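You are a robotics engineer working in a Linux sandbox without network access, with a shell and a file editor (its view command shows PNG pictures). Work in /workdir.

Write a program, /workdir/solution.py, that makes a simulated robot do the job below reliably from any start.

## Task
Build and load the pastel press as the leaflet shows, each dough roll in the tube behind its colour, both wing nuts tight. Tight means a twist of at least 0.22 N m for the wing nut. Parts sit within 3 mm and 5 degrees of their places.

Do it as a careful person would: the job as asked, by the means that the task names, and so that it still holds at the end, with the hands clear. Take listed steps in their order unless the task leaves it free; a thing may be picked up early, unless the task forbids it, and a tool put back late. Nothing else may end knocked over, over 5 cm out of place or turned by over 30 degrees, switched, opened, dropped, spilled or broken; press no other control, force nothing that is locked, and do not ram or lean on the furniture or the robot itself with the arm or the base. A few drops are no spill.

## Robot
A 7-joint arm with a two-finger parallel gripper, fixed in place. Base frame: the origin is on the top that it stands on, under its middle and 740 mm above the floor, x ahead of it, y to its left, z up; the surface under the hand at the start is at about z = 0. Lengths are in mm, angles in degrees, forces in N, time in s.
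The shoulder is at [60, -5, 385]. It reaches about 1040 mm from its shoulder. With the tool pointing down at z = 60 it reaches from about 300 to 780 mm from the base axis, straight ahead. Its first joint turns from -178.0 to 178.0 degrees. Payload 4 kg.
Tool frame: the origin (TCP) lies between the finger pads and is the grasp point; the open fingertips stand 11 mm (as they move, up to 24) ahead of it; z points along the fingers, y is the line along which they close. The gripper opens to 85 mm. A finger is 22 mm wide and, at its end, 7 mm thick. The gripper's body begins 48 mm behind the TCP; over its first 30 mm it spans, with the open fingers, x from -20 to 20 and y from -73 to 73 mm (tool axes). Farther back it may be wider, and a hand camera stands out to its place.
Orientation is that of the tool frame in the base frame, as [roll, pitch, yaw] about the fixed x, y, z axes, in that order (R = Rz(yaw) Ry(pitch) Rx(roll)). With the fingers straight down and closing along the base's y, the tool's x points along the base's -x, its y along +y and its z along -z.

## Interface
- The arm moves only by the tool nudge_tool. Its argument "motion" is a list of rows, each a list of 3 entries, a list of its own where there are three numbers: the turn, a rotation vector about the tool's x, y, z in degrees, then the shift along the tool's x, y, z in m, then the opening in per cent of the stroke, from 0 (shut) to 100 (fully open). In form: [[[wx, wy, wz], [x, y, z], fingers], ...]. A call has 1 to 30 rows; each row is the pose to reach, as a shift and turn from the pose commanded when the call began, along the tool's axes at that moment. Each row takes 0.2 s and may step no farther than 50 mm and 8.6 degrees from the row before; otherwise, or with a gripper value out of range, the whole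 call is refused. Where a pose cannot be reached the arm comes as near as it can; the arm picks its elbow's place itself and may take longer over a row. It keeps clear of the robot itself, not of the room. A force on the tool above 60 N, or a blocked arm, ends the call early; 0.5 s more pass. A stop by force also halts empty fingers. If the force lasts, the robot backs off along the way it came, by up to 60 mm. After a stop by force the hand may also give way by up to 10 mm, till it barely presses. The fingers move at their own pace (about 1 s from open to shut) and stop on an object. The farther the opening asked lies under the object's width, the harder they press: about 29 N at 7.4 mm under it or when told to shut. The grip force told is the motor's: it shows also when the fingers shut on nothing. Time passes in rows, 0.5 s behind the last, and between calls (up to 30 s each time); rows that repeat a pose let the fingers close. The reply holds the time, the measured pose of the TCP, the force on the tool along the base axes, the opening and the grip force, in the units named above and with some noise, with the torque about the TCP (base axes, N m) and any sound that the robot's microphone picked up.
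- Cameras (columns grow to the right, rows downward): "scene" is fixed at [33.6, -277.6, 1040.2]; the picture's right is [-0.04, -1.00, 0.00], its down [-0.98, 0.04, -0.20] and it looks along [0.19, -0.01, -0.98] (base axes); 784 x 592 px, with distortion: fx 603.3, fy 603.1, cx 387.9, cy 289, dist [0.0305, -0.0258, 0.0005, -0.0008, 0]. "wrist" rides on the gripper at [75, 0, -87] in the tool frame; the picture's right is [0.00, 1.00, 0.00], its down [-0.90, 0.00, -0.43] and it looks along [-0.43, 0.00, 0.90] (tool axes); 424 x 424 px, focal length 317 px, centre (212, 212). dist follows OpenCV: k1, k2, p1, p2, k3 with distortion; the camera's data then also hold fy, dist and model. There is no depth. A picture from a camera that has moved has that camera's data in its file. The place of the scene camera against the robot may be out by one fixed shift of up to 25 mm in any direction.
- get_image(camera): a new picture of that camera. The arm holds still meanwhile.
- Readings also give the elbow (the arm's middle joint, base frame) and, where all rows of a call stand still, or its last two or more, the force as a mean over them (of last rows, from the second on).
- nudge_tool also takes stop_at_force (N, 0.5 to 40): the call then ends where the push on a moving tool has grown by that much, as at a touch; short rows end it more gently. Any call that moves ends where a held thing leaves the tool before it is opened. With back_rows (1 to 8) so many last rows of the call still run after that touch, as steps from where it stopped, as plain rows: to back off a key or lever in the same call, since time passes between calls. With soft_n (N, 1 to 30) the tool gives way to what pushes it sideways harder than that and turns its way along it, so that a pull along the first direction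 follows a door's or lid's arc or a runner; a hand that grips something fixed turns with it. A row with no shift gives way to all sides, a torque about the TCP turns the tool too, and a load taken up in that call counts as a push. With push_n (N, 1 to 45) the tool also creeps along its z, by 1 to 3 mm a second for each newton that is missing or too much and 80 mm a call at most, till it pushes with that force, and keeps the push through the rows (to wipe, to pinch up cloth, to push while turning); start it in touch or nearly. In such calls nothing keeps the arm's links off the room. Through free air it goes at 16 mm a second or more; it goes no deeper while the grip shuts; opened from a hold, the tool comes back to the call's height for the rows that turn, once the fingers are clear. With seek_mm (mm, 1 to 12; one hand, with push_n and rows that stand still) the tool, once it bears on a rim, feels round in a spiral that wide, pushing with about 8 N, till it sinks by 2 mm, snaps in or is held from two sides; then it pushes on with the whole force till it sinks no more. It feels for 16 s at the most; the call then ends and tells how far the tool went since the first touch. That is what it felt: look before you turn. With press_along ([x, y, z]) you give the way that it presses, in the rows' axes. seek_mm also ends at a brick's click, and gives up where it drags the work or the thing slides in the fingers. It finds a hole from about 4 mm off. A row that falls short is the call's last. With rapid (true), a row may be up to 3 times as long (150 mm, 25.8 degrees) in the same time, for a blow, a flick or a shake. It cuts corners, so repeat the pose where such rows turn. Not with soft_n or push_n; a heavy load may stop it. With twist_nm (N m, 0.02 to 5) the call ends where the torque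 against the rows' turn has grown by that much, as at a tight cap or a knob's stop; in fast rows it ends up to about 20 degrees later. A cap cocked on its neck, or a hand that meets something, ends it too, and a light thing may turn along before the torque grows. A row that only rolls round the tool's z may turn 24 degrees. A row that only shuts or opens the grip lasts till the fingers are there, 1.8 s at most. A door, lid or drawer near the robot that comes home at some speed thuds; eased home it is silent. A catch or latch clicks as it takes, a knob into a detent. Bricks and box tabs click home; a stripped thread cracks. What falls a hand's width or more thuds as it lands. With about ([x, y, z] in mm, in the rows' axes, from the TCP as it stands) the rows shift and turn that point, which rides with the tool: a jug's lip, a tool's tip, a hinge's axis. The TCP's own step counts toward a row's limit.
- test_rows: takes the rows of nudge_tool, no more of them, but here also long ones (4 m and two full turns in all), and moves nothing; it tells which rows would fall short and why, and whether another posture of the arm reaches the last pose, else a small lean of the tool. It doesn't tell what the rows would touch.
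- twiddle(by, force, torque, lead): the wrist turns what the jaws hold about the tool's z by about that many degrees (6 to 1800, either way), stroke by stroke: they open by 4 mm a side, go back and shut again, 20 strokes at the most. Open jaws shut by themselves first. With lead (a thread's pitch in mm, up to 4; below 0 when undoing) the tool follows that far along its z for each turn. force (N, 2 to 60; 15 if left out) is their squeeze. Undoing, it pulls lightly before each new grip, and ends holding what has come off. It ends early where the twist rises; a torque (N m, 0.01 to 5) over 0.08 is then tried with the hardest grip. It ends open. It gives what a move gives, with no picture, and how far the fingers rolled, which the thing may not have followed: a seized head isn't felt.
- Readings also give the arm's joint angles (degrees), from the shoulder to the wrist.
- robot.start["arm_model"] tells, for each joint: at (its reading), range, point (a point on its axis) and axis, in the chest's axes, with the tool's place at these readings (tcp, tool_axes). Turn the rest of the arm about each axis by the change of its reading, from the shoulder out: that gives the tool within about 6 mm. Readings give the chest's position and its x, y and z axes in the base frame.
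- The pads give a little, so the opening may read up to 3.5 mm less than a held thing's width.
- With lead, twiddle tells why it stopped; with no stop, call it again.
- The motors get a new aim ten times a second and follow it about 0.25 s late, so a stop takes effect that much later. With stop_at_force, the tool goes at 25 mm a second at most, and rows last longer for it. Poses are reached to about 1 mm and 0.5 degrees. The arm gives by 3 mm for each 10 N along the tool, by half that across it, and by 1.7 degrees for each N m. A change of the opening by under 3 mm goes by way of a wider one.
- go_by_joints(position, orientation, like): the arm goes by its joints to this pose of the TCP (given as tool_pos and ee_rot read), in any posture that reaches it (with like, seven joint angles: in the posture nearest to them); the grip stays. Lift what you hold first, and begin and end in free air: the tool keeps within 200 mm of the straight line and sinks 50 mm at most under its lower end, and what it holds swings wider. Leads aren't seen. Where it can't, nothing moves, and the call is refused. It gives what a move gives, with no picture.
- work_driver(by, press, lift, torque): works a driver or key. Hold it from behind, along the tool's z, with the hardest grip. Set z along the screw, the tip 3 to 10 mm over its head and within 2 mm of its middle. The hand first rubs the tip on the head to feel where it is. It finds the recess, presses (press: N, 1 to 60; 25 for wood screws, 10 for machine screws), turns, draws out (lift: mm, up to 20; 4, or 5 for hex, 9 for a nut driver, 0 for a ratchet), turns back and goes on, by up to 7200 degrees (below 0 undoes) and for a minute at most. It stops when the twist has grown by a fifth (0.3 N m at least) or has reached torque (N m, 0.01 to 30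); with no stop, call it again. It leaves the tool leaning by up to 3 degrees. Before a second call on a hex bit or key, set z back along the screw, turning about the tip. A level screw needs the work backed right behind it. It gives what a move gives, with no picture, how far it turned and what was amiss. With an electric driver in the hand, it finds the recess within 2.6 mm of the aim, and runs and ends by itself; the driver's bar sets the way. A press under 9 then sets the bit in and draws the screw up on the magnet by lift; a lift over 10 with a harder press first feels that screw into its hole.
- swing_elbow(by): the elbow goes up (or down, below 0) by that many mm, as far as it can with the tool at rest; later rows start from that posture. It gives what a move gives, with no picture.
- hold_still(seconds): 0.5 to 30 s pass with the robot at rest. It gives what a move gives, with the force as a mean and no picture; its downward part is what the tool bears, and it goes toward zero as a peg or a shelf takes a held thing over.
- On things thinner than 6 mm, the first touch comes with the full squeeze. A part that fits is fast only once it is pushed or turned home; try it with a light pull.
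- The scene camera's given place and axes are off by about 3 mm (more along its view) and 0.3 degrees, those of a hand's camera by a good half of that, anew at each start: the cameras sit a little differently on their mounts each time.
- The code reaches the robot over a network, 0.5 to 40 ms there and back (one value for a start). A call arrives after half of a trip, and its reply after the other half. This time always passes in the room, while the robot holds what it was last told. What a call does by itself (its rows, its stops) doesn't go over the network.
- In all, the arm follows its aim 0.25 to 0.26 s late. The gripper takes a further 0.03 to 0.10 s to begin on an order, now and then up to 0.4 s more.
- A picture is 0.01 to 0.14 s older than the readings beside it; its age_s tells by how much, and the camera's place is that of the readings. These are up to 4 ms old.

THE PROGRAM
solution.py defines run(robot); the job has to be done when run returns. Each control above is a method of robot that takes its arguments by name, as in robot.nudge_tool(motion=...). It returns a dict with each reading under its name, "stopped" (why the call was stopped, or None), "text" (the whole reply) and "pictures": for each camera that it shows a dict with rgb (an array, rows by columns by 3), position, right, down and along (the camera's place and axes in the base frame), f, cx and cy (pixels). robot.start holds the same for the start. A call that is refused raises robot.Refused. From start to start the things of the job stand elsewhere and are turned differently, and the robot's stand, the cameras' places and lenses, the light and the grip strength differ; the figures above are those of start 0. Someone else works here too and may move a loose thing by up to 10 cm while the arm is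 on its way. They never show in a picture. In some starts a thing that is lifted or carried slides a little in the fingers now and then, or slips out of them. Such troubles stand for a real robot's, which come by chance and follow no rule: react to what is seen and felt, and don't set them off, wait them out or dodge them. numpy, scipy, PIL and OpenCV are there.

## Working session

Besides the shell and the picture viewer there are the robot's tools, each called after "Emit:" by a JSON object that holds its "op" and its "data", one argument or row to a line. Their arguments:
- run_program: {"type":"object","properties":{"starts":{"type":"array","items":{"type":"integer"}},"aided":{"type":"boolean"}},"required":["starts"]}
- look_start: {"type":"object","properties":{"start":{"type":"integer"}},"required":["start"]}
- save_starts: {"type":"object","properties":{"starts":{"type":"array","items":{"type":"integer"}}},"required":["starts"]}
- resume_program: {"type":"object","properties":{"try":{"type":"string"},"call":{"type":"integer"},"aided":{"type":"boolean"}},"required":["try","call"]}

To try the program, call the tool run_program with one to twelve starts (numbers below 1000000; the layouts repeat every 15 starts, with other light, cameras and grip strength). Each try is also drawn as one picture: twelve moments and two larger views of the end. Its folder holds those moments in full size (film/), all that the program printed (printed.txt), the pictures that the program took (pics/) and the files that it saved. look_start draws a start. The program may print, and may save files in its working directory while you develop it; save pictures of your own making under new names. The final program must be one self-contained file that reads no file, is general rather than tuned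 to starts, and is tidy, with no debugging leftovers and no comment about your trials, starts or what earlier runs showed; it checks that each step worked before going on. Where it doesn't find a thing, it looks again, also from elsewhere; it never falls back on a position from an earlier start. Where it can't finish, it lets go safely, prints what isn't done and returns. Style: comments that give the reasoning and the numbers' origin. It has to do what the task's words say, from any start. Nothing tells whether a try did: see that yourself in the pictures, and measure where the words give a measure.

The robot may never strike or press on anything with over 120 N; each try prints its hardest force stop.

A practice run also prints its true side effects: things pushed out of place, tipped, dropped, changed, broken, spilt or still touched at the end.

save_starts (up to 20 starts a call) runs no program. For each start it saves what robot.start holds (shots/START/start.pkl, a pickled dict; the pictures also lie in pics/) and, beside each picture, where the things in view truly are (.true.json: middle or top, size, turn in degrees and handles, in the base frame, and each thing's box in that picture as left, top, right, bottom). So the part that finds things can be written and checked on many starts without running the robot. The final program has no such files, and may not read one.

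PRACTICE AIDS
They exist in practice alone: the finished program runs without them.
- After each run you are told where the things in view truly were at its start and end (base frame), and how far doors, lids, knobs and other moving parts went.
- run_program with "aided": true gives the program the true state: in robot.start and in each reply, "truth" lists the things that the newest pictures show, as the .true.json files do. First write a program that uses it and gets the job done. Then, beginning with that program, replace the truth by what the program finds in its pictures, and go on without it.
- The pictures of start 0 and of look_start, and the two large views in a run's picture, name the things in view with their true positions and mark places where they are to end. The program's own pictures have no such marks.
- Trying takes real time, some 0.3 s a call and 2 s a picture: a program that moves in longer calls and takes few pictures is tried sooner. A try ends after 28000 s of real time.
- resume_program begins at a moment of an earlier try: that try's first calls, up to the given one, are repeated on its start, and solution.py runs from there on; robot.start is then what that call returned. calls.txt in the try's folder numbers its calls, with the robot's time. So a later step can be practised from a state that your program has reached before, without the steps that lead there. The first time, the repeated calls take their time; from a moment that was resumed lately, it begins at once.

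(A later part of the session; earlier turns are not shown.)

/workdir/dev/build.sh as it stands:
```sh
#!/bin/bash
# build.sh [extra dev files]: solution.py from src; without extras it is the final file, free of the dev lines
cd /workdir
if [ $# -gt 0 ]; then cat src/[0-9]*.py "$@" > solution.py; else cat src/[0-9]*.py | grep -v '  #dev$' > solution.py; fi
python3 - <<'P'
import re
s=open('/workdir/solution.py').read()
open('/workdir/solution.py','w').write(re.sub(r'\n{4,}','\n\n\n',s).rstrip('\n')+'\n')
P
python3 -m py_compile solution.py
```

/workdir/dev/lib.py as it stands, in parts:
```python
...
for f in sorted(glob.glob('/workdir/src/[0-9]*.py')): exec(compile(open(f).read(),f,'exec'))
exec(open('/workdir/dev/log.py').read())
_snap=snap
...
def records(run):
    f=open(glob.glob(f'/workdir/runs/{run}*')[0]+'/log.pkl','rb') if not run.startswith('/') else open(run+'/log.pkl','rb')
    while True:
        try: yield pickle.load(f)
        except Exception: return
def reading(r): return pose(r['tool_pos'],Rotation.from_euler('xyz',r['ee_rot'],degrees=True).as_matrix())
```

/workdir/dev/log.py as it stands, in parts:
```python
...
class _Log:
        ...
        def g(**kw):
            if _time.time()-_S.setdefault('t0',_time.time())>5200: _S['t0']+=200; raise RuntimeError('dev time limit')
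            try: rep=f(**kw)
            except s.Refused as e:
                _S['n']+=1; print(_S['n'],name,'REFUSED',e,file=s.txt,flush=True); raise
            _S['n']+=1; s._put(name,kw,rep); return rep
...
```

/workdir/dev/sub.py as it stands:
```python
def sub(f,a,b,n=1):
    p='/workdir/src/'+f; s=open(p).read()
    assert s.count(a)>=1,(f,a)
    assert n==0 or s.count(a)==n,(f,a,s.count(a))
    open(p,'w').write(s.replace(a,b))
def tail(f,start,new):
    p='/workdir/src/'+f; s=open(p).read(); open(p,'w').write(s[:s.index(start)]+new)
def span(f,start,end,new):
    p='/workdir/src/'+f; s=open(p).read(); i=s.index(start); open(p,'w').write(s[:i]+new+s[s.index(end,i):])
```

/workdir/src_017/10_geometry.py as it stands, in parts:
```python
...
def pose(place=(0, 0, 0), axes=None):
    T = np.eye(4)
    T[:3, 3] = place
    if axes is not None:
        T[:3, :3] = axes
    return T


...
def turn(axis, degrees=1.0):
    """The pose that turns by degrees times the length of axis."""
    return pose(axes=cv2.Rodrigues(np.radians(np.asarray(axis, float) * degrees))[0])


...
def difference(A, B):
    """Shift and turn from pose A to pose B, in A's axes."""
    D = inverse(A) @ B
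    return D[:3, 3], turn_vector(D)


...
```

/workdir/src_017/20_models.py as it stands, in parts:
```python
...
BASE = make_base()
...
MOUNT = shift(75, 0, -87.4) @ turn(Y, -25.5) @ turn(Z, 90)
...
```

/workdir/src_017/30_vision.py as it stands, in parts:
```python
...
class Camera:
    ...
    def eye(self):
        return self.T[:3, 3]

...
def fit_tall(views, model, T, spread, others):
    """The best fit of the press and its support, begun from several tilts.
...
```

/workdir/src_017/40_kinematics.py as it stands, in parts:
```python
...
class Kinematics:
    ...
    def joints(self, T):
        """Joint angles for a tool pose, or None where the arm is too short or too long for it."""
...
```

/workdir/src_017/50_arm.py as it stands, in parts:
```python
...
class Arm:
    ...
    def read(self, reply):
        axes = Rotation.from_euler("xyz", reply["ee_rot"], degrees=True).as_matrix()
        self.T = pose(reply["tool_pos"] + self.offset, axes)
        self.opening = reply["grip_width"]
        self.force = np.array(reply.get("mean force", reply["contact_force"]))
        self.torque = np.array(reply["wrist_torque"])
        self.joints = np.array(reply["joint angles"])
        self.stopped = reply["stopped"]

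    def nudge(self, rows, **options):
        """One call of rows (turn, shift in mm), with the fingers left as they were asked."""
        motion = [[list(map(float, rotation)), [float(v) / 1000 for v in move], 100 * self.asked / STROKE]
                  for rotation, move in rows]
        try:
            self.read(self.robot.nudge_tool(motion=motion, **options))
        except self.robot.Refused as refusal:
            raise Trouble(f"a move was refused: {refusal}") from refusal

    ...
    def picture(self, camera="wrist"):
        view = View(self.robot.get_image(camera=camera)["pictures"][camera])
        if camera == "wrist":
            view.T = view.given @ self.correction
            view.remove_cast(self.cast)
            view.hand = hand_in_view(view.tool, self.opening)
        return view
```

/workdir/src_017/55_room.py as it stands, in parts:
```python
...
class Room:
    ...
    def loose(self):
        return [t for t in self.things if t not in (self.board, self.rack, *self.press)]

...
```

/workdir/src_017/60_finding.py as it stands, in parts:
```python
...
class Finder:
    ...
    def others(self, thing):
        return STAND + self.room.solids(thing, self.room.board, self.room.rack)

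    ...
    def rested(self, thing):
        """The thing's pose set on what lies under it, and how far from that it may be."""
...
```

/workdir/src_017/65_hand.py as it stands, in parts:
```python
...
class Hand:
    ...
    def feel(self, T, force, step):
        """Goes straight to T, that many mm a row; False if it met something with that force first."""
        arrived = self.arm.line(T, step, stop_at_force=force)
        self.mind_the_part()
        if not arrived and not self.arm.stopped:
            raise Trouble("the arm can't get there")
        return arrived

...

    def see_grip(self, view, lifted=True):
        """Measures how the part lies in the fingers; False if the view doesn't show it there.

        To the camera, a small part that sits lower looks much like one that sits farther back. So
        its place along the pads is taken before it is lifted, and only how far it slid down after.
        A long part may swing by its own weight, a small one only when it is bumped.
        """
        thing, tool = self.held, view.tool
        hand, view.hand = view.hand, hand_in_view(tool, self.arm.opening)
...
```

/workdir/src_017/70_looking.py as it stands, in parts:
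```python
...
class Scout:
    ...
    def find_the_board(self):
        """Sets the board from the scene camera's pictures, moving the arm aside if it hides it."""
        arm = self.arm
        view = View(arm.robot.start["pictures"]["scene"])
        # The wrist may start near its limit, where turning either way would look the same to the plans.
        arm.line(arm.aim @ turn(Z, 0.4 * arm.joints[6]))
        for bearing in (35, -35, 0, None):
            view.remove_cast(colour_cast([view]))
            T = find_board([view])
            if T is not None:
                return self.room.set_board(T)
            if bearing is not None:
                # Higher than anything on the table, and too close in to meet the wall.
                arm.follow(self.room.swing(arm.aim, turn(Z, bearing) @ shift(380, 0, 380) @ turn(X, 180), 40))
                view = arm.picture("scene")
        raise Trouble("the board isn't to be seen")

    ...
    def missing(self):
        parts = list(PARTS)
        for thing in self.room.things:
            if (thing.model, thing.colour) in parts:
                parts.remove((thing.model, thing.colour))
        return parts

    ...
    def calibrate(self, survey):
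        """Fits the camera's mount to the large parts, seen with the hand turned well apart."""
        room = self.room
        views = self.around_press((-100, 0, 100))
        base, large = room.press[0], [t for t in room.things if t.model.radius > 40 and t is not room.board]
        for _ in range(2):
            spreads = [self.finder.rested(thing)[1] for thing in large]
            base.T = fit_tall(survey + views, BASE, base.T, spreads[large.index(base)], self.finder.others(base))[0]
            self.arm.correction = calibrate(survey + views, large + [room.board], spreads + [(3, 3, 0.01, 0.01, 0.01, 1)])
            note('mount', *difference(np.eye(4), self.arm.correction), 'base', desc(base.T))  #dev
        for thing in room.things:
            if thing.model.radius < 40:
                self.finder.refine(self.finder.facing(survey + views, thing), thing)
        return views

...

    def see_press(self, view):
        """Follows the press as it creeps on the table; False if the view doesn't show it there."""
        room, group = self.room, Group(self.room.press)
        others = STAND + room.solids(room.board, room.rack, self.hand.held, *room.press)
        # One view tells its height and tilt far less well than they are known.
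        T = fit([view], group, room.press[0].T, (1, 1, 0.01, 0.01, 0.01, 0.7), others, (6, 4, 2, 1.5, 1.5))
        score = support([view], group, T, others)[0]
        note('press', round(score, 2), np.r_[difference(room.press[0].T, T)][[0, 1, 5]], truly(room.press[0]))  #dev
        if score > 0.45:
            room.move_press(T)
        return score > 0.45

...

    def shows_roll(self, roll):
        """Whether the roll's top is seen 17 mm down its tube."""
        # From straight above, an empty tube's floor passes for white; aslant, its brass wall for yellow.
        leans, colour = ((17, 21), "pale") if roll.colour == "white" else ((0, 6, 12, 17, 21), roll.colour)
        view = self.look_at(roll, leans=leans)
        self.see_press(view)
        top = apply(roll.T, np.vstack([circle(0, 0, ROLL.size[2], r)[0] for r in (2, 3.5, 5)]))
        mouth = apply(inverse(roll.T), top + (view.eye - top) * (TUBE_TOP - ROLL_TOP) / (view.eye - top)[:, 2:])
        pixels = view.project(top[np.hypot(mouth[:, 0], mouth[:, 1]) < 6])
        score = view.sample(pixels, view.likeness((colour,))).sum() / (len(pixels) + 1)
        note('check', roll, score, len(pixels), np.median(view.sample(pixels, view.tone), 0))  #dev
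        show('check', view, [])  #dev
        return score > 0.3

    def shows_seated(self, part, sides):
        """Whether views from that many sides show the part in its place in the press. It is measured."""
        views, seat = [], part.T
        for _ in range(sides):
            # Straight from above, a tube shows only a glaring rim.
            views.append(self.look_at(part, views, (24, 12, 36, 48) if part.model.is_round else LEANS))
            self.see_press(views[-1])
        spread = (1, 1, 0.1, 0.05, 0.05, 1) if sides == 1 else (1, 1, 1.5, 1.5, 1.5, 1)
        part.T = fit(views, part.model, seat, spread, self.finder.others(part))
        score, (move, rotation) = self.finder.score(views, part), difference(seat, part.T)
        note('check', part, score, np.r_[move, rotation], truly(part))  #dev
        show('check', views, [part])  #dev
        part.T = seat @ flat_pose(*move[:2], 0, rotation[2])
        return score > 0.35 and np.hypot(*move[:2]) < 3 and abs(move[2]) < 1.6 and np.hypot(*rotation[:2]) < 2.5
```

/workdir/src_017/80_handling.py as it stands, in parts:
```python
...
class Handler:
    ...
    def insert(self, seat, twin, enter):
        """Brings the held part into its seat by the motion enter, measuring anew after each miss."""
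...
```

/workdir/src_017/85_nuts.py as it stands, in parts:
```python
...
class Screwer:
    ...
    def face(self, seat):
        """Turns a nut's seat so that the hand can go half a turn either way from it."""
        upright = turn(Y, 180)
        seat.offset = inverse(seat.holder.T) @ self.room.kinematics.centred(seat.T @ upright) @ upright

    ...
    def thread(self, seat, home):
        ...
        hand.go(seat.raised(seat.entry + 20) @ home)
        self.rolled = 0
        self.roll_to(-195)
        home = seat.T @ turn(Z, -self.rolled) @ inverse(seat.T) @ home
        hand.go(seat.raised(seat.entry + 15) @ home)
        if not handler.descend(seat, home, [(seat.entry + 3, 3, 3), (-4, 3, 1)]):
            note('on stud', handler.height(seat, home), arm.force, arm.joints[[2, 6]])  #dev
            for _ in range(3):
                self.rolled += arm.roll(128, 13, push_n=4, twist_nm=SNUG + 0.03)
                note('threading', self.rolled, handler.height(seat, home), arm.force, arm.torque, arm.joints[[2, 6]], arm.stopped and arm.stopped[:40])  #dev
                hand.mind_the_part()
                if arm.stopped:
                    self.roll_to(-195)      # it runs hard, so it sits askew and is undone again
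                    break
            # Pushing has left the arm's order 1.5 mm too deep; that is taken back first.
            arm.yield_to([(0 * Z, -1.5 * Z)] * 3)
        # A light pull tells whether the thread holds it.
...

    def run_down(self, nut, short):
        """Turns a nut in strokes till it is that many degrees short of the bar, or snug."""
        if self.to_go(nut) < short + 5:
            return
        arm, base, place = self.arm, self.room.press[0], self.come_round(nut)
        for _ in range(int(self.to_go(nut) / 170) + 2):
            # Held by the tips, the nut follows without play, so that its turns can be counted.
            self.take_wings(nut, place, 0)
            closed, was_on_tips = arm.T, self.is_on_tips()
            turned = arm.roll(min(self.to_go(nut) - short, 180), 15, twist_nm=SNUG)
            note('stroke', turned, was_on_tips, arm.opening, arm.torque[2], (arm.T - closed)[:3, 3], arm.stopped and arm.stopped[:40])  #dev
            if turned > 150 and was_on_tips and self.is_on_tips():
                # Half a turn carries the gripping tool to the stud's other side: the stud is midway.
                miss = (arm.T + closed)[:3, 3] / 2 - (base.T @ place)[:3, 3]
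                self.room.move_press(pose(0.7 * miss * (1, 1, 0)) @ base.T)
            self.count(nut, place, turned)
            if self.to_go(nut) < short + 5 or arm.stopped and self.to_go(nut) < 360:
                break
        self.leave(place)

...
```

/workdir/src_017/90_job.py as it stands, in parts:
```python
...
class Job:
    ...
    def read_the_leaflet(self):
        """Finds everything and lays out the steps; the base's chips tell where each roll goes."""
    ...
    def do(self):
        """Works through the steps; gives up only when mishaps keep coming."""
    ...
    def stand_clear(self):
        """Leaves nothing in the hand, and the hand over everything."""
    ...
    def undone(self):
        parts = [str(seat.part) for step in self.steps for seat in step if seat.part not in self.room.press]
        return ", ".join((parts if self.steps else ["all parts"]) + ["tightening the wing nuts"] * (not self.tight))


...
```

```bash
cd /workdir && python3 - <<'P'
import sys; sys.path.insert(0,'dev')
from sub import *
span('70_looking.py','''        base, large = room.press[0], [t for t in room.things if t.model.radius > 40''','''            note('mount',''','''        base, large = room.press[0], [t for t in room.press + room.loose() if t.model.radius > 40]
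        for _ in range(2):
            spreads = [self.finder.rested(thing)[1] for thing in large] + [(3, 3, 0.01, 0.01, 0.01, 1)] * 2
            base.T = fit_tall(survey + views, BASE, base.T, spreads[0], self.finder.others(base))[0]
            self.arm.correction = calibrate(survey + views, large + [room.board, room.rack], spreads)
''')
P
cat > dev/mock.py <<'P'
# mock.py run : the recorded survey, then a blind kinematic robot with believing eyes, to shake out slips of the pen
import sys; sys.path.insert(0,'/workdir/dev')
import lib
from lib import *
G=vars(lib)
recs=list(islice(records('/workdir/runs/'+sys.argv[1]),40))
def note(*a):
    if a[0] in ('TROUBLE','--','mount','missing','chips','dragged') or len(sys.argv)>2: print(*[('%.2f'%x if isinstance(x,float) else x) for x in a],flush=True)
G['note']=note
class R:
    class Refused(Exception): pass
    def __init__(s): s.start=recs[0][3]; s.n=0; s.live=False; s.calls=0
    def rep(s,stopped=None):
        q=job.arm.kinematics.joints(s.T)
        return {'tool_pos':s.T[:3,3]-job.arm.offset,'ee_rot':Rotation.from_matrix(s.T[:3,:3]).as_euler('xyz',degrees=True),'grip_width':s.w,'contact_force':[0,0,0],'wrist_torque':[0,0,s.tq],'joint angles':q if q is not None else np.zeros(7),'stopped':stopped}
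    def get_image(s,camera):
        if not s.live: return s.old('get_image')
        p=dict(recs[0][3]['pictures'][camera]); C=s.T@MOUNT; p.update(position=C[:3,3],right=C[:3,0],down=C[:3,1],along=C[:3,2]); return {'pictures':{camera:p}}
    def old(s,name):
        while True:
            s.n+=1
            if recs[s.n][1]==name or name!='get_image' and recs[s.n][1]!='get_image': return recs[s.n][3]
            if name!='get_image': s.n-=1; return recs[s.n][3] if 'tool_pos' in recs[s.n][3] else recs[s.n-1][3]
    def go_by_joints(s,position,orientation,like):
        if not s.live: return s.old('go')
        s.T=pose(position+job.arm.offset,Rotation.from_euler('xyz',orientation,degrees=True).as_matrix()); return s.rep()
    def nudge_tool(s,motion,**o):
        if not s.live: return s.old('nudge_tool')
        s.calls+=1; assert 1<=len(motion)<=30
        prev=np.eye(4)
        for r,m,f in motion:
            P=pose(np.array(m)*1000)@turn(r); a,b=difference(prev,P); prev=P; assert 0<=f<=100
            if np.linalg.norm(a)>50 or np.linalg.norm(b)>(24 if np.abs(b[:2]).max()<1e-6 and np.linalg.norm(a)<1e-6 else 8.6): raise R.Refused('step %s %s'%(a,b))
        fr=sys._getframe(); names=[]
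        while fr: names.append(fr.f_code.co_name); loc=fr.f_locals if fr.f_code.co_name in('descend','pick','run_down','pull_up') and 'loc' not in locals() else locals().get('loc'); fr=fr.f_back
        ask=f*0.85; stopped=None; s.tq=0
        if 'descend' in names and 'stop_at_force' in o and (lambda h:h<0)(((s.T@P)-s.home)[:3,3]@Z-(4.5 if 'thread' in names else 0)):
            s.T=s.T@P; s.T[2,3]=s.home[2,3]+(4.5 if 'thread' in names else 0); return s.rep('stopped by force')
        if 'thread' in names and o.get('stop_at_force')==5: return s.rep('stopped by force')
        s.T=s.T@P
        if 'pick' in names and ask<s.w-3 and s.face and abs(ask-s.face.width+s.face.squeeze)<0.1: s.w=s.face.width; s.hold=ask
        elif abs(ask-s.hold)>0.1: s.hold=-9; s.w=47 if 'run_down' in names and ask<30 else 21 if 'feels' in names and ask<20 else ask
        if 'pull_up' in names and 'roll_to' not in names and 'roll' in names:
            if 'twist_nm' in o: stopped='twist'; s.k=0
            else: s.k+=1; s.tq=0.1*s.k
        return s.rep(stopped)
r=R(); job=Job(r); job.read_the_leaflet(); print('survey done',r.n,[(m.name,c) for m,c in job.scout.missing()],flush=True)
r.live=True; r.T=job.arm.T; r.w=85; r.tq=0; r.hold=-9; r.face=None; r.k=0
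# the real looking is run, but its results are thrown away
def believing(cls,name,value):
    real=getattr(cls,name)
    def f(self,*a,**k):
        keep=[(t,t.T) for t in job.room.things+[x for x in a if isinstance(x,Thing)]]; grip=job.hand.grip
        real(self,*a,**k)
        for t,T in keep: t.T=T
        job.hand.grip=grip
        return value
    setattr(cls,name,f)
believing(Finder,'refine',0.8); believing(Hand,'see_grip',True); believing(Scout,'see_press',True); believing(Scout,'shows_roll',True); believing(Scout,'shows_seated',True)
Scout.fit_press=lambda s,v,T:(T,0.9)
_pick=Handler.pick
def pick(s,t,g): r.face=g.face; return _pick(s,t,g)
Handler.pick=pick
_d=Handler.descend
def descend(s,seat,home,st): r.home=home; return _d(s,seat,home,st)
Handler.descend=descend
job.do(); job.stand_clear(); print('undone:',job.undone(),r.calls)
P
(timeout 560 python3 dev/mock.py 017_start59 > /tmp/a1.txt 2>&1 & timeout 560 python3 dev/mock.py 017_start50 > /tmp/a2.txt 2>&1; wait); tail -32 /tmp/a1.txt | cut -c1-160; echo; tail -32 /tmp/a2.txt| cut -c1-160
```

```text
 [-3.01  0.   50.04]]
dragged -92.00 [ 37.59 -13.68   0.  ] 0.00 0.00 [0. 0. 0.] [0 0 0] [0 0 0] None
dragged -92.00 [ 37.59 -13.68   0.  ] 0.00 0.00 [0. 0. 0.] [0 0 0] [0 0 0] None
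dragged -92.00 [ 37.59 -13.68   0.  ] 0.00 0.00 [0. 0. 0.] [0 0 0] [0 0 0] None
dragged -92.00 [ 37.59 -13.68   0.  ] 0.00 0.00 [0. 0. 0.] [0 0 0] [0 0 0] None
dragged -92.00 [ 37.59 -13.68   0.  ] 0.00 0.00 [0. 0. 0.] [0 0 0] [0 0 0] None
-- ram 23.21 True [[ 0.    0.   -1.  ]
 [-0.    0.   50.31]]
dragged -92.00 [ 37.59 -13.68   0.  ] 0.00 0.00 [0. 0. 0.] [0 0 0] [0 0 0] None
dragged -92.00 [ 37.59 -13.68   0.  ] 0.00 0.00 [0. 0. 0.] [0 0 0] [0 0 0] None
dragged -92.00 [ 37.59 -13.68   0.  ] 0.00 0.00 [0. 0. 0.] [0 0 0] [0 0 0] None
dragged -92.00 [ 37.59 -13.68   0.  ] 0.00 0.00 [0. 0. 0.] [0 0 0] [0 0 0] None
dragged -92.00 [ 37.59 -13.68   0.  ] 0.00 0.00 [0. 0. 0.] [0 0 0] [0 0 0] None
-- ram 14.27 True [[ 0.    0.   -1.  ]
 [-0.    0.   50.31]]
dragged -92.00 [ 37.59 -13.68   0.  ] 0.00 0.00 [0. 0. 0.] [0 0 0] [0 0 0] None
dragged -92.00 [ 37.59 -13.68   0.  ] 0.00 0.00 [0. 0. 0.] [0 0 0] [0 0 0] None
dragged -92.00 [ 37.59 -13.68   0.  ] 0.00 0.00 [0. 0. 0.] [0 0 0] [0 0 0] None
dragged -92.00 [ 37.59 -13.68   0.  ] 0.00 0.00 [0. 0. 0.] [0 0 0] [0 0 0] None
dragged -92.00 [ 37.59 -13.68   0.  ] 0.00 0.00 [0. 0. 0.] [0 0 0] [0 0 0] None
-- bar 31.30 True [[  0.     0.    -1.  ]
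 [-18.     0.    28.25]]
-- wing nut inf True None
-- wing nut inf True None
TROUBLE the wing nut can't be gripped where it is 
Mishap: the wing nut can't be gripped where it is.
missing [] []
-- wing nut 52.31 False [[-0.14  0.   -0.99]
 [18.9   0.   39.39]]
-- wing nut 17.77 True [[ 0.    0.   -1.  ]
 [-0.    0.   26.81]]
undone:  1312

 [-0.    0.   59.81]]
-- tube 14.69 True [[ 0.    0.   -1.  ]
 [-0.    0.   59.81]]
-- tube 14.86 True [[ 0.    0.   -1.  ]
 [-0.    0.   59.81]]
-- blue roll 14.32 True [[ 0.    0.   -1.  ]
 [-0.    0.   44.55]]
-- white roll 14.58 True [[ 0.    0.   -1.  ]
 [-0.    0.   44.55]]
-- brown roll 14.71 True [[ 0.    0.   -1.  ]
 [-0.    0.   44.55]]
-- yellow roll 15.63 True [[ 0.    0.   -1.  ]
 [-0.    0.   44.55]]
-- ram 15.46 True [[ 0.    0.   -1.  ]
 [-0.    0.   50.31]]
-- ram 14.74 True [[ 0.    0.   -1.  ]
 [-0.    0.   50.31]]
-- ram 14.69 True [[ 0.    0.   -1.  ]
 [-0.    0.   50.31]]
-- ram 129.32 False [[  0.64   0.     0.77]
 [-18.45   0.    -0.65]]
-- ram 65.06 False [[  0.71   0.    -0.71]
 [-15.07   0.    45.24]]
-- ram 14.85 True [[ 0.    0.   -1.  ]
 [-0.    0.   50.31]]
-- bar 24.57 True [[  0.     0.    -1.  ]
 [-18.     0.    28.25]]
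-- wing nut 30.75 True [[ 0.    0.   -1.  ]
 [-0.    0.   26.81]]
-- wing nut 18.98 True [[ 0.    0.   -1.  ]
 [-0.    0.   26.81]]
undone:  497
```

```bash
cd /workdir && sed -i "s/s.w=47 if 'run_down' in names and ask<30 else/s.w=10 if 'drag' in names and ask<1 else 47 if 'run_down' in names and ask<30 else/" dev/mock.py && (timeout 560 python3 dev/mock.py 017_start59 > /tmp/a1.txt 2>&1 & timeout 560 python3 dev/mock.py 017_start45 > /tmp/a2.txt 2>&1; wait); grep -v '^ \[' /tmp/a1.txt | cut -c1-110; echo; grep -v '^ \[' /tmp/a2.txt| cut -c1-110
```

```text
mount [ 1.16  0.1  -2.62] [0.11 0.04 0.03] base [313.2  -61.69   6.86] yaw 49.48 tilt [-0.77 -0.7 ]
mount [ 1.21  0.08 -2.66] [0.1  0.03 0.03] base [313.23 -61.69   6.9 ] yaw 49.48 tilt [-0.77 -0.71]
missing [] []
chips ['yellow', 'blue', 'brown', 'white'] [53.79 54.   53.96 54.  ] [53.79 54.   53.96 54.  ]
survey done 19 []
dragged -92.00 [ 37.59 -13.68   0.  ] 10 10 [ 37.6  -13.64   0.1 ] [0 0 0] [0 0 0] None
-- slab 84.35 False [[  0.53   0.    -0.85]
-- slab 26.94 True [[-0.14  0.   -0.99]
-- block 36.48 True [[ 0.    0.   -1.  ]
-- tube 22.52 True [[ 0.17  0.   -0.98]
-- tube 20.40 True [[ 0.    0.   -1.  ]
-- tube 16.22 True [[ 0.    0.   -1.  ]
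-- tube 14.10 True [[ 0.    0.   -1.  ]
-- white roll 13.75 True [[ 0.    0.   -1.  ]
-- brown roll 14.60 True [[ 0.    0.   -1.  ]
-- blue roll 18.71 True [[ 0.    0.   -1.  ]
-- yellow roll 20.80 True [[ 0.    0.   -1.  ]
-- ram 19.99 True [[ 0.    0.   -1.  ]
-- ram 18.01 True [[ 0.    0.   -1.  ]
-- ram 13.86 True [[ 0.    0.   -1.  ]
-- ram 14.08 True [[ 0.    0.   -1.  ]
-- bar 22.28 True [[  0.     0.    -1.  ]
-- wing nut 57.12 False [[-0.14  0.   -0.99]
-- wing nut 19.50 True [[ 0.    0.   -1.  ]
-- wing nut 49.19 False [[  0.     0.    -1.  ]
-- wing nut 17.77 True [[ 0.    0.   -1.  ]
undone:  506

mount [-1.54  0.82 -1.5 ] [ 0.11 -0.06  0.01] base [ 151.83 -217.34    6.43] yaw -155.66 tilt [-1.68 -0.1 ]
mount [-1.54  0.83 -1.47] [ 0.11 -0.06  0.01] base [ 151.82 -217.34    6.4 ] yaw -155.66 tilt [-1.68 -0.1 ]
missing [] []
chips ['yellow', 'blue', 'brown', 'white'] [54.39 54.14 49.02 54.  ] [54.39 54.14 49.02 54.  ]
survey done 19 []
dragged 92.00 [  8.68 -49.24   0.  ] 10 10 [  8.68 -49.24  -0.11] [0 0 0] [0 0 0] None
dragged -92.00 [ 15.   -25.98   0.  ] 10 10 [ 15.   -25.98  -0.07] [0 0 0] [0 0 0] None
-- slab 109.39 False [[-0.41 -0.16 -0.9 ]
-- slab 34.10 True [[  0.     0.    -1.  ]
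-- block 76.54 False [[  0.41   0.    -0.91]
-- block 25.89 True [[ 0.    0.   -1.  ]
-- tube 23.45 True [[ 0.    0.   -1.  ]
-- tube 22.30 True [[ 0.    0.   -1.  ]
-- tube 19.26 True [[ 0.    0.   -1.  ]
-- tube 14.47 True [[ 0.    0.   -1.  ]
-- white roll 14.14 True [[ 0.    0.   -1.  ]
-- brown roll 17.77 True [[ 0.    0.   -1.  ]
-- blue roll 20.89 True [[ 0.    0.   -1.  ]
-- yellow roll 21.89 True [[ 0.    0.   -1.  ]
-- ram 21.53 True [[ 0.    0.   -1.  ]
-- ram 20.54 True [[ 0.    0.   -1.  ]
-- ram 17.41 True [[ 0.    0.   -1.  ]
-- ram 15.18 True [[ 0.    0.   -1.  ]
-- bar 30.14 True [[  0.     0.    -1.  ]
-- wing nut 19.84 True [[ 0.    0.   -1.  ]
-- wing nut 50.01 False [[ 0.    0.   -1.  ]
-- wing nut 18.64 True [[ 0.    0.   -1.  ]
undone:  516
```

```bash
cd /workdir && dev/build.sh dev/log.py && rm -rf src_017 && cp -r src src_018
```

```text
(no output)
```

Emit:
{"op": "run_program", "data": {
  "starts": [45,50,52,55,58,59,47,53,56,51],
  "aided": true
}}

```text
start 45: the program ran to its end; ended at 1670 s after 764 calls; force stops 0; side effects: none; picture: runs/018_start45/film.png
truly, at the start (base frame, mm): pastel press base middle [150.0, -217.0, 76.0], turned -156.0 degrees; plaster slab middle [182.0, 0.0, 16.0], turned -90.0 degrees; mould block middle [262.0, 5.0, 19.0], turned -90.0 degrees; pressure bar middle [332.0, 0.0, 16.0], turned -90.0 degrees; mould tube middle [300.0, -427.0, 36.0], turned -90.0 degrees; yellow dough roll middle [184.0, -531.0, 27.0], turned -90.0 degrees; ram middle [-5.0, -313.0, 20.0], turned 93.0 degrees; mould tube middle [300.0, -479.0, 36.0], turned -90.0 degrees; blue dough roll middle [184.0, -427.0, 27.0], turned -90.0 degrees; ram middle [112.0, -503.0, 20.0], turned -40.0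 degrees; mould tube middle [300.0, -531.0, 36.0], turned -90.0 degrees; brown dough roll middle [184.0, -583.0, 27.0], turned -90.0 degrees; ram middle [412.0, -504.0, 20.0], turned -103.0 degrees; mould tube middle [300.0, -583.0, 36.0], turned -90.0 degrees; white dough roll middle [184.0, -479.0, 27.0], turned -90.0 degrees; ram middle [267.0, -661.0, 20.0], turned -126.0 degrees
truly, at the end (base frame, mm): pastel press base middle [151.0, -252.0, 76.0], turned -155.0 degrees; plaster slab middle [153.0, -253.0, 32.0], turned -155.0 degrees; mould block middle [152.0, -251.0, 51.0], turned -155.0 degrees; pressure bar middle [149.0, -252.0, 126.0], turned 25.0 degrees; mould tube middle [167.0, -244.0, 68.0], turned 115.0 degrees; ram middle [200.0, -229.0, 99.0], turned 59.0 degrees; mould tube middle [200.0, -229.0, 69.0], turned -124.0 degrees; ram middle [166.0, -244.0, 98.0], turned -165.0 degrees; mould tube middle [135.0, -259.0, 67.0], turned -156.0 degrees; ram middle [102.0, -274.0, 96.0], turned -2.0 degrees; mould tube middle [103.0, -274.0, 66.0], turned 54.0 degrees; ram middle [135.0, -259.0, 97.0], turned 154.0 degrees; wing nut middle [233.0, -213.0, 148.0], turned 113.0 degrees; wing nut middle [66.0, -291.0, 143.0], turned 38.0 degrees; press board middle [263.0, -250.0, 9.0], turned -90.0 degrees; press leaflet middle [546.0, -331.0, 133.0], turned -87.0 degrees
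Mishap: the block isn't where it was.
The press is built and loaded, both wing nuts tight.

start 50: the program ran to its end; ended at 1665 s after 790 calls; force stops 0; side effects: none; picture: runs/018_start50/film.png
truly, at the start (base frame, mm): pastel press base middle [331.0, -204.0, 74.0], turned -14.0 degrees; plaster slab middle [199.0, 58.0, 16.0], turned -45.0 degrees; mould block middle [252.0, 118.0, 19.0], turned -45.0 degrees; pressure bar middle [303.0, 197.0, 16.0], turned -29.0 degrees; mould tube middle [585.0, -161.0, 36.0], turned -45.0 degrees; yellow dough roll middle [576.0, -316.0, 27.0], turned -45.0 degrees; ram middle [526.0, -444.0, 20.0], turned -52.0 degrees; mould tube middle [622.0, -197.0, 36.0], turned -45.0 degrees; blue dough roll middle [503.0, -243.0, 27.0], turned -45.0 degrees; ram middle [564.0, -400.0, 20.0], turned -139.0 degrees; mould tube middle [658.0, -234.0, 36.0], turned -45.0 degrees; brown dough roll middle [613.0, -353.0, 27.0], turned -45.0 degrees; ram middle [651.0, -129.0, 28.0], turned -46.0 degrees; mould tube middle [695.0, -271.0, 36.0], turned -45.0 degrees; white dough roll middle [540.0, -279.0, 27.0], turned -45.0 degrees; ram middle [773.0, -155.0, 20.0], turned -99.0 degrees
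truly, at the end (base frame, mm): pastel press base middle [331.0, -205.0, 74.0], turned -14.0 degrees; plaster slab middle [332.0, -205.0, 30.0], turned -14.0 degrees; mould block middle [331.0, -205.0, 49.0], turned -14.0 degrees; pressure bar middle [328.0, -206.0, 124.0], turned 166.0 degrees; mould tube middle [313.0, -201.0, 65.0], turned -59.0 degrees; mould tube middle [349.0, -209.0, 66.0], turned -58.0 degrees; mould tube middle [278.0, -192.0, 64.0], turned -127.0 degrees; mould tube middle [383.0, -218.0, 68.0], turned -29.0 degrees; wing nut middle [239.0, -183.0, 141.0], turned -92.0 degrees; wing nut middle [417.0, -228.0, 147.0], turned -129.0 degrees; press board middle [433.0, -62.0, 9.0], turned -45.0 degrees
Mishap: the yellow roll isn't where it was.
Mishap: the ram isn't where it was.
Mishap: the wing nut slipped out of the fingers.
The press is built and loaded, both wing nuts tight.

start 52: the program ran to its end; ended at 1392 s after 655 calls; force stops 0; side effects: none; picture: runs/018_start52/film.png
truly, at the start (base frame, mm): pastel press base middle [350.0, 217.0, 78.0], turned 0.0 degrees; plaster slab middle [312.0, 73.0, 8.0], turned -19.0 degrees; mould block middle [95.0, 262.0, 19.0], turned 0.0 degrees; pressure bar middle [100.0, 332.0, 16.0], turned 0.0 degrees; mould tube middle [527.0, 300.0, 36.0], turned 0.0 degrees; yellow dough roll middle [631.0, 184.0, 27.0], turned 0.0 degrees; ram middle [593.0, 443.0, 20.0], turned -24.0 degrees; mould tube middle [579.0, 300.0, 36.0], turned 0.0 degrees; blue dough roll middle [527.0, 184.0, 27.0], turned 0.0 degrees; ram middle [552.0, 391.0, 20.0], turned 67.0 degrees; mould tube middle [631.0, 300.0, 36.0], turned 0.0 degrees; brown dough roll middle [683.0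, 184.0, 27.0], turned 0.0 degrees; ram middle [666.0, 113.0, 10.0], turned -2.0 degrees; mould tube middle [683.0, 300.0, 36.0], turned 0.0 degrees; white dough roll middle [579.0, 184.0, 27.0], turned 0.0 degrees; ram middle [786.0, 143.0, 20.0], turned -23.0 degrees
truly, at the end (base frame, mm): pastel press base middle [351.0, 217.0, 78.0], turned 0.0 degrees; plaster slab middle [350.0, 217.0, 34.0], turned -180.0 degrees; mould block middle [351.0, 217.0, 53.0], turned 0.0 degrees; pressure bar middle [351.0, 217.0, 128.0], turned 0.0 degrees; mould tube middle [298.0, 218.0, 69.0], turned 105.0 degrees; mould tube middle [333.0, 217.0, 69.0], turned 29.0 degrees; mould tube middle [369.0, 217.0, 69.0], turned -30.0 degrees; mould tube middle [405.0, 218.0, 69.0], turned -31.0 degrees; wing nut middle [259.0, 217.0, 148.0], turned 28.0 degrees; wing nut middle [443.0, 217.0, 147.0], turned -100.0 degrees; press board middle [350.0, 262.0, 9.0], turned 0.0 degrees; press leaflet middle [296.0, 522.0, 133.0], turned -2.0 degrees
Mishap: the slab slipped out of the fingers.
The press is built and loaded, both wing nuts tight.

start 55: the program ran to its end; ended at 1332 s after 642 calls; force stops 0; side effects: none; picture: runs/018_start55/film.png
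truly, at the start (base frame, mm): pastel press base middle [367.0, 129.0, 75.0], turned -85.0 degrees; plaster slab middle [242.0, 162.0, 16.0], turned -83.0 degrees; mould block middle [89.0, 272.0, 19.0], turned -2.0 degrees; pressure bar middle [96.0, 341.0, 16.0], turned -2.0 degrees; mould tube middle [522.0, 294.0, 36.0], turned -2.0 degrees; yellow dough roll middle [622.0, 174.0, 27.0], turned -2.0 degrees; ram middle [239.0, 317.0, 28.0], turned 127.0 degrees; mould tube middle [574.0, 292.0, 36.0], turned -2.0 degrees; blue dough roll middle [518.0, 178.0, 27.0], turned -2.0 degrees; ram middle [501.0, 88.0, 20.0], turned 140.0 degrees; mould tube middle [626.0, 290.0, 36.0], turned -2.0 degrees; brown dough roll middle [674.0, 173.0, 27.0], turned -2.0 degrees; ram middle [468.0, 365.0, 28.0], turned -170.0 degrees; mould tube middle [678.0, 289.0, 36.0], turned -2.0 degrees; white dough roll middle [570.0, 176.0, 27.0], turned -2.0 degrees; ram middle [632.0, 12.0, 20.0], turned 103.0 degrees
truly, at the end (base frame, mm): pastel press base middle [368.0, 128.0, 75.0], turned -86.0 degrees; plaster slab middle [368.0, 129.0, 31.0], turned -87.0 degrees; mould block middle [369.0, 129.0, 50.0], turned 94.0 degrees; pressure bar middle [368.0, 124.0, 125.0], turned -86.0 degrees; mould tube middle [365.0, 182.0, 69.0], turned 169.0 degrees; ram middle [368.0, 144.0, 98.0], turned 103.0 degrees; mould tube middle [368.0, 145.0, 67.0], turned 49.0 degrees; ram middle [373.0, 73.0, 94.0], turned 45.0 degrees; mould tube middle [370.0, 110.0, 66.0], turned 34.0 degrees; ram middle [371.0, 109.0, 96.0], turned 135.0 degrees; mould tube middle [372.0, 74.0, 64.0], turned 56.0 degrees; ram middle [366.0, 180.0, 100.0], turned 34.0 degrees; wing nut middle [374.0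, 32.0, 140.0], turned -130.0 degrees; wing nut middle [362.0, 216.0, 149.0], turned 8.0 degrees; press board middle [344.0, 263.0, 9.0], turned -2.0 degrees; press leaflet middle [398.0, 539.0, 133.0], turned -8.0 degrees
Mishap: the block isn't where it was.
The press is built and loaded, both wing nuts tight.

start 58: the program ran to its end; ended at 1304 s after 620 calls; force stops 0; side effects: none; picture: runs/018_start58/film.png
truly, at the start (base frame, mm): pastel press base middle [144.0, -292.0, 76.0], turned 0.0 degrees; plaster slab middle [176.0, -89.0, 16.0], turned -89.0 degrees; mould block middle [256.0, -83.0, 19.0], turned -89.0 degrees; pressure bar middle [342.0, -68.0, 16.0], turned -77.0 degrees; mould tube middle [298.0, -514.0, 36.0], turned -89.0 degrees; yellow dough roll middle [183.0, -619.0, 27.0], turned -89.0 degrees; ram middle [326.0, -459.0, 28.0], turned -128.0 degrees; mould tube middle [298.0, -566.0, 36.0], turned -89.0 degrees; blue dough roll middle [182.0, -515.0, 27.0], turned -89.0 degrees; ram middle [336.0, -650.0, 28.0], turned -165.0 degrees; mould tube middle [299.0, -618.0, 36.0], turned -89.0 degrees; brown dough roll middle [183.0, -671.0, 27.0], turned -89.0 degrees; ram middle [198.0, -715.0, 28.0], turned -154.0 degrees; mould tube middle [299.0, -670.0, 36.0], turned -89.0 degrees; white dough roll middle [182.0, -567.0, 27.0], turned -89.0 degrees; ram middle [394.0, -498.0, 20.0], turned 169.0 degrees
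truly, at the end (base frame, mm): pastel press base middle [143.0, -292.0, 76.0], turned -2.0 degrees; plaster slab middle [143.0, -293.0, 32.0], turned 178.0 degrees; mould block middle [144.0, -291.0, 51.0], turned -2.0 degrees; pressure bar middle [142.0, -292.0, 126.0], turned -2.0 degrees; mould tube middle [126.0, -291.0, 67.0], turned -91.0 degrees; ram middle [90.0, -290.0, 97.0], turned -162.0 degrees; mould tube middle [90.0, -290.0, 66.0], turned -64.0 degrees; ram middle [161.0, -292.0, 98.0], turned -131.0 degrees; mould tube middle [161.0, -292.0, 68.0], turned -90.0 degrees; ram middle [197.0, -293.0, 99.0], turned 99.0 degrees; mould tube middle [198.0, -294.0, 69.0], turned -152.0 degrees; ram middle [125.0, -291.0, 97.0], turned 138.0 degrees; wing nut middle [50.0, -289.0, 144.0], turned -110.0 degrees; wing nut middle [234.0, -295.0, 147.0], turned 72.0 degrees; press board middle [259.0, -338.0, 9.0], turned -89.0 degrees
The press is built and loaded, both wing nuts tight.

start 59: the program ran to its end; ended at 1455 s after 703 calls; force stops 0; side effects: none; picture: runs/018_start59/film.png
truly, at the start (base frame, mm): pastel press base middle [312.0, -62.0, 77.0], turned 50.0 degrees; plaster slab middle [164.0, 93.0, 16.0], turned -45.0 degrees; mould block middle [274.0, 272.0, 17.0], turned -45.0 degrees; pressure bar middle [270.0, 199.0, 16.0], turned -45.0 degrees; mould tube middle [549.0, -125.0, 36.0], turned -45.0 degrees; yellow dough roll middle [541.0, -281.0, 27.0], turned -45.0 degrees; ram middle [537.0, 24.0, 20.0], turned 10.0 degrees; mould tube middle [586.0, -162.0, 36.0], turned -45.0 degrees; blue dough roll middle [467.0, -207.0, 27.0], turned -45.0 degrees; ram middle [371.0, -215.0, 20.0],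 turned 129.0 degrees; mould tube middle [623.0, -199.0, 36.0], turned -45.0 degrees; brown dough roll middle [578.0, -318.0, 27.0], turned -45.0 degrees; ram middle [609.0, -64.0, 20.0], turned -47.0 degrees; mould tube middle [660.0, -235.0, 36.0], turned -45.0 degrees; white dough roll middle [504.0, -244.0, 27.0], turned -45.0 degrees; ram middle [517.0, -451.0, 20.0], turned 128.0 degrees
truly, at the end (base frame, mm): pastel press base middle [330.0, -67.0, 77.0], turned 60.0 degrees; plaster slab middle [330.0, -66.0, 33.0], turned -121.0 degrees; mould block middle [329.0, -67.0, 52.0], turned -121.0 degrees; pressure bar middle [329.0, -68.0, 126.0], turned -120.0 degrees; mould tube middle [302.0, -114.0, 67.0], turned -76.0 degrees; ram middle [302.0, -114.0, 98.0], turned -20.0 degrees; mould tube middle [319.0, -83.0, 68.0], turned 134.0 degrees; ram middle [318.0, -83.0, 98.0], turned -52.0 degrees; mould tube middle [339.0, -52.0, 68.0], turned -105.0 degrees; ram middle [338.0, -52.0, 99.0], turned 28.0 degrees; mould tube middle [357.0, -20.0, 69.0], turned 45.0 degrees; ram middle [357.0, -20.0, 99.0], turned -113.0 degrees; wing nut middle [282.0, -147.0, 145.0], turned 133.0 degrees; wing nut middle [376.0, 12.0, 147.0], turned -51.0 degrees; press board middle [397.0, -27.0, 9.0], turned -45.0 degrees
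Mishap: the fingers didn't close right on the wing nut.
The press is built and loaded, both wing nuts tight.

start 47: the program ran to its end; ended at 1370 s after 651 calls; force stops 0; side effects: none; picture: runs/018_start47/film.png
truly, at the start (base frame, mm): pastel press base middle [401.0, -94.0, 78.0], turned -45.0 degrees; plaster slab middle [199.0, 58.0, 16.0], turned -45.0 degrees; mould block middle [252.0, 118.0, 19.0], turned -45.0 degrees; pressure bar middle [279.0, 232.0, 16.0], turned 132.0 degrees; mould tube middle [585.0, -161.0, 36.0], turned -45.0 degrees; yellow dough roll middle [576.0, -316.0, 27.0], turned -45.0 degrees; ram middle [299.0, -259.0, 20.0], turned 112.0 degrees; mould tube middle [622.0, -197.0, 36.0], turned -45.0 degrees; blue dough roll middle [503.0, -243.0, 27.0], turned -45.0 degrees; ram middle [504.0, -42.0, 28.0], turned -77.0 degrees; mould tube middle [658.0, -234.0, 36.0], turned -45.0 degrees; brown dough roll middle [613.0, -353.0, 27.0], turned -45.0 degrees; ram middle [266.0, -186.0, 20.0], turned 82.0 degrees; mould tube middle [695.0, -271.0, 36.0], turned -45.0 degrees; white dough roll middle [540.0, -279.0, 27.0], turned -45.0 degrees; ram middle [555.0, -136.0, 28.0], turned -150.0 degrees
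truly, at the end (base frame, mm): pastel press base middle [401.0, -94.0, 78.0], turned -45.0 degrees; plaster slab middle [402.0, -93.0, 34.0], turned 135.0 degrees; mould block middle [402.0, -93.0, 53.0], turned -45.0 degrees; pressure bar middle [402.0, -94.0, 128.0], turned -45.0 degrees; mould tube middle [363.0, -55.0, 69.0], turned 120.0 degrees; mould tube middle [390.0, -81.0, 69.0], turned 164.0 degrees; mould tube middle [414.0, -106.0, 69.0], turned 135.0 degrees; mould tube middle [440.0, -131.0, 69.0], turned 30.0 degrees; wing nut middle [336.0, -29.0, 148.0], turned 159.0 degrees; wing nut middle [466.0, -159.0, 147.0], turned 122.0 degrees; press board middle [433.0, -62.0, 9.0], turned -45.0 degrees; press leaflet middle [697.0, 88.0, 133.0], turned -51.0 degrees
Mishap: the fingers didn't close right on the slab.
The press is built and loaded, both wing nuts tight.

start 53: the program ran to its end; ended at 1500 s after 700 calls; force stops 0; side effects: none; picture: runs/018_start53/film.png
truly, at the start (base frame, mm): pastel press base middle [520.0, -91.0, 74.0], turned -77.0 degrees; plaster slab middle [700.0, -182.0, 16.0], turned 180.0 degrees; mould block middle [705.0, -262.0, 19.0], turned 180.0 degrees; pressure bar middle [700.0, -332.0, 16.0], turned 180.0 degrees; mould tube middle [273.0, -300.0, 36.0], turned 180.0 degrees; yellow dough roll middle [169.0, -184.0, 27.0], turned 180.0 degrees; ram middle [308.0, -261.0, 28.0], turned -15.0 degrees; mould tube middle [221.0, -300.0, 36.0], turned 180.0 degrees; blue dough roll middle [273.0, -184.0, 27.0], turned 180.0 degrees; mould tube middle [169.0, -300.0, 36.0], turned 180.0 degrees; brown dough roll middle [117.0, -184.0, 27.0], turned 180.0 degrees; ram middle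 [73.0, -249.0, 28.0], turned -130.0 degrees; mould tube middle [117.0, -300.0, 36.0], turned 180.0 degrees; white dough roll middle [221.0, -184.0, 27.0], turned 180.0 degrees; ram middle [309.0, -348.0, 28.0], turned 48.0 degrees; wing nut middle [532.0, -315.0, 20.0], turned -113.0 degrees
truly, at the end (base frame, mm): pastel press base middle [521.0, -91.0, 74.0], turned -77.0 degrees; plaster slab middle [522.0, -92.0, 30.0], turned -77.0 degrees; mould block middle [521.0, -93.0, 49.0], turned 103.0 degrees; pressure bar middle [521.0, -88.0, 124.0], turned -77.0 degrees; mould tube middle [509.0, -40.0, 64.0], turned 132.0 degrees; ram middle [509.0, -38.0, 94.0], turned 28.0 degrees; mould tube middle [517.0, -75.0, 65.0], turned 162.0 degrees; ram middle [525.0, -108.0, 97.0], turned 94.0 degrees; mould tube middle [525.0, -110.0, 67.0], turned -168.0 degrees; ram middle [533.0, -144.0, 98.0], turned -177.0 degrees; mould tube middle [533.0, -145.0, 68.0], turned 134.0 degrees; ram middle [517.0, -73.0, 95.0], turned 61.0 degrees; wing nut middle [499.0, 1.0, 140.0], turned 158.0 degrees; wing nut middle [541.0, -178.0, 147.0], turned -56.0 degrees; press board middle [450.0, -263.0, 9.0], turned 180.0 degrees
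Mishap: the slab slipped out of the fingers.
Mishap: the tube has turned in the fingers.
The press is built and loaded, both wing nuts tight.

start 56: the program ran to its end; ended at 1454 s after 726 calls; force stops 0; side effects: none; picture: runs/018_start56/film.png
truly, at the start (base frame, mm): pastel press base middle [164.0, -297.0, 77.0], turned -6.0 degrees; plaster slab middle [182.0, -100.0, 16.0], turned -90.0 degrees; mould block middle [262.0, -95.0, 19.0], turned -90.0 degrees; pressure bar middle [354.0, -5.0, 16.0], turned -95.0 degrees; mould tube middle [300.0, -527.0, 36.0], turned -90.0 degrees; yellow dough roll middle [184.0, -631.0, 27.0], turned -90.0 degrees; ram middle [108.0, -398.0, 20.0], turned -112.0 degrees; mould tube middle [300.0, -579.0, 36.0], turned -90.0 degrees; blue dough roll middle [184.0, -527.0, 27.0], turned -90.0 degrees; ram middle [371.0, -658.0, 28.0], turned 94.0 degrees; mould tube middle [300.0, -631.0, 36.0], turned -90.0 degrees; brown dough roll middle [184.0, -683.0, 27.0], turned -90.0 degrees; ram middle [20.0, -701.0, 20.0], turned 46.0 degrees; mould tube middle [300.0, -683.0, 36.0], turned -90.0 degrees; white dough roll middle [184.0, -579.0, 27.0], turned -90.0 degrees; ram middle [134.0, -496.0, 20.0], turned -176.0 degrees
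truly, at the end (base frame, mm): pastel press base middle [163.0, -298.0, 77.0], turned -6.0 degrees; plaster slab middle [163.0, -299.0, 32.0], turned 173.0 degrees; mould block middle [163.0, -298.0, 51.0], turned -6.0 degrees; pressure bar middle [162.0, -298.0, 126.0], turned -7.0 degrees; mould tube middle [109.0, -292.0, 67.0], turned -96.0 degrees; mould tube middle [145.0, -297.0, 67.0], turned -141.0 degrees; mould tube middle [181.0, -300.0, 68.0], turned -66.0 degrees; mould tube middle [216.0, -303.0, 69.0], turned -37.0 degrees; wing nut middle [70.0, -288.0, 144.0], turned -70.0 degrees; press board middle [262.0, -351.0, 9.0], turned -90.0 degrees
Mishap: the block isn't where it was.
The press is built and loaded, both wing nuts tight.

start 51: the program ran to its end; ended at 1666 s after 728 calls; force stops 0; side effects: none; picture: runs/018_start51/film.png
truly, at the start (base frame, mm): pastel press base middle [354.0, 154.0, 76.0], turned -77.0 degrees; plaster slab middle [197.0, 134.0, 15.0], turned -90.0 degrees; mould block middle [95.0, 262.0, 19.0], turned 0.0 degrees; pressure bar middle [100.0, 332.0, 16.0], turned 0.0 degrees; mould tube middle [527.0, 300.0, 36.0], turned 0.0 degrees; yellow dough roll middle [631.0, 184.0, 27.0], turned 0.0 degrees; ram middle [236.0, 356.0, 28.0], turned 81.0 degrees; mould tube middle [579.0, 300.0, 36.0], turned 0.0 degrees; blue dough roll middle [527.0, 184.0, 27.0], turned 0.0 degrees; ram middle [628.0, 128.0, 20.0], turned 33.0 degrees; mould tube middle [631.0, 300.0, 36.0], turned 0.0 degrees; brown dough roll middle [683.0, 184.0, 27.0], turned 0.0 degrees; ram middle [555.0, 124.0, 10.0], turned 8.0 degrees; mould tube middle [683.0, 300.0, 36.0], turned 0.0 degrees; white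 dough roll middle [579.0, 184.0, 27.0], turned 0.0 degrees; ram middle [722.0, 346.0, 28.0], turned -111.0 degrees
truly, at the end (base frame, mm): pastel press base middle [354.0, 154.0, 76.0], turned -77.0 degrees; plaster slab middle [355.0, 156.0, 32.0], turned 103.0 degrees; mould block middle [355.0, 156.0, 51.0], turned 103.0 degrees; pressure bar middle [100.0, 332.0, 16.0], turned 0.0 degrees; mould tube middle [351.0, 173.0, 68.0], turned -47.0 degrees; ram middle [351.0, 172.0, 99.0], turned 34.0 degrees; mould tube middle [343.0, 208.0, 69.0], turned -47.0 degrees; ram middle [344.0, 207.0, 99.0], turned 46.0 degrees; mould tube middle [360.0, 137.0, 67.0], turned -5.0 degrees; ram middle [360.0, 137.0, 98.0], turned 172.0 degrees; mould tube middle [368.0, 103.0, 66.0], turned 73.0 degrees; white dough roll middle [368.0, 104.0, 58.0], turned -47.0 degrees; ram middle [528.0, 290.0, 25.0], turned 143.0 degrees; wing nut middle [319.0, 331.0, 20.0], turned -119.0 degrees; wing nut middle [480.0, 322.0, 20.0], turned -83.0 degrees; press board middle [350.0, 262.0, 9.0], turned 0.0 degrees
Mishap: the ram slipped out of the fingers.
Mishap: the ram isn't where it was.
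Mishap: no ram is to be found.
Mishap: no ram is to be found.
Mishap: no ram is to be found.
Mishap: no ram is to be found.
Mishap: no ram is to be found.
Mishap: no ram is to be found.
Mishap: no ram is to be found.
Not done: ram, bar, wing nut, wing nut, tightening the wing nuts.
```

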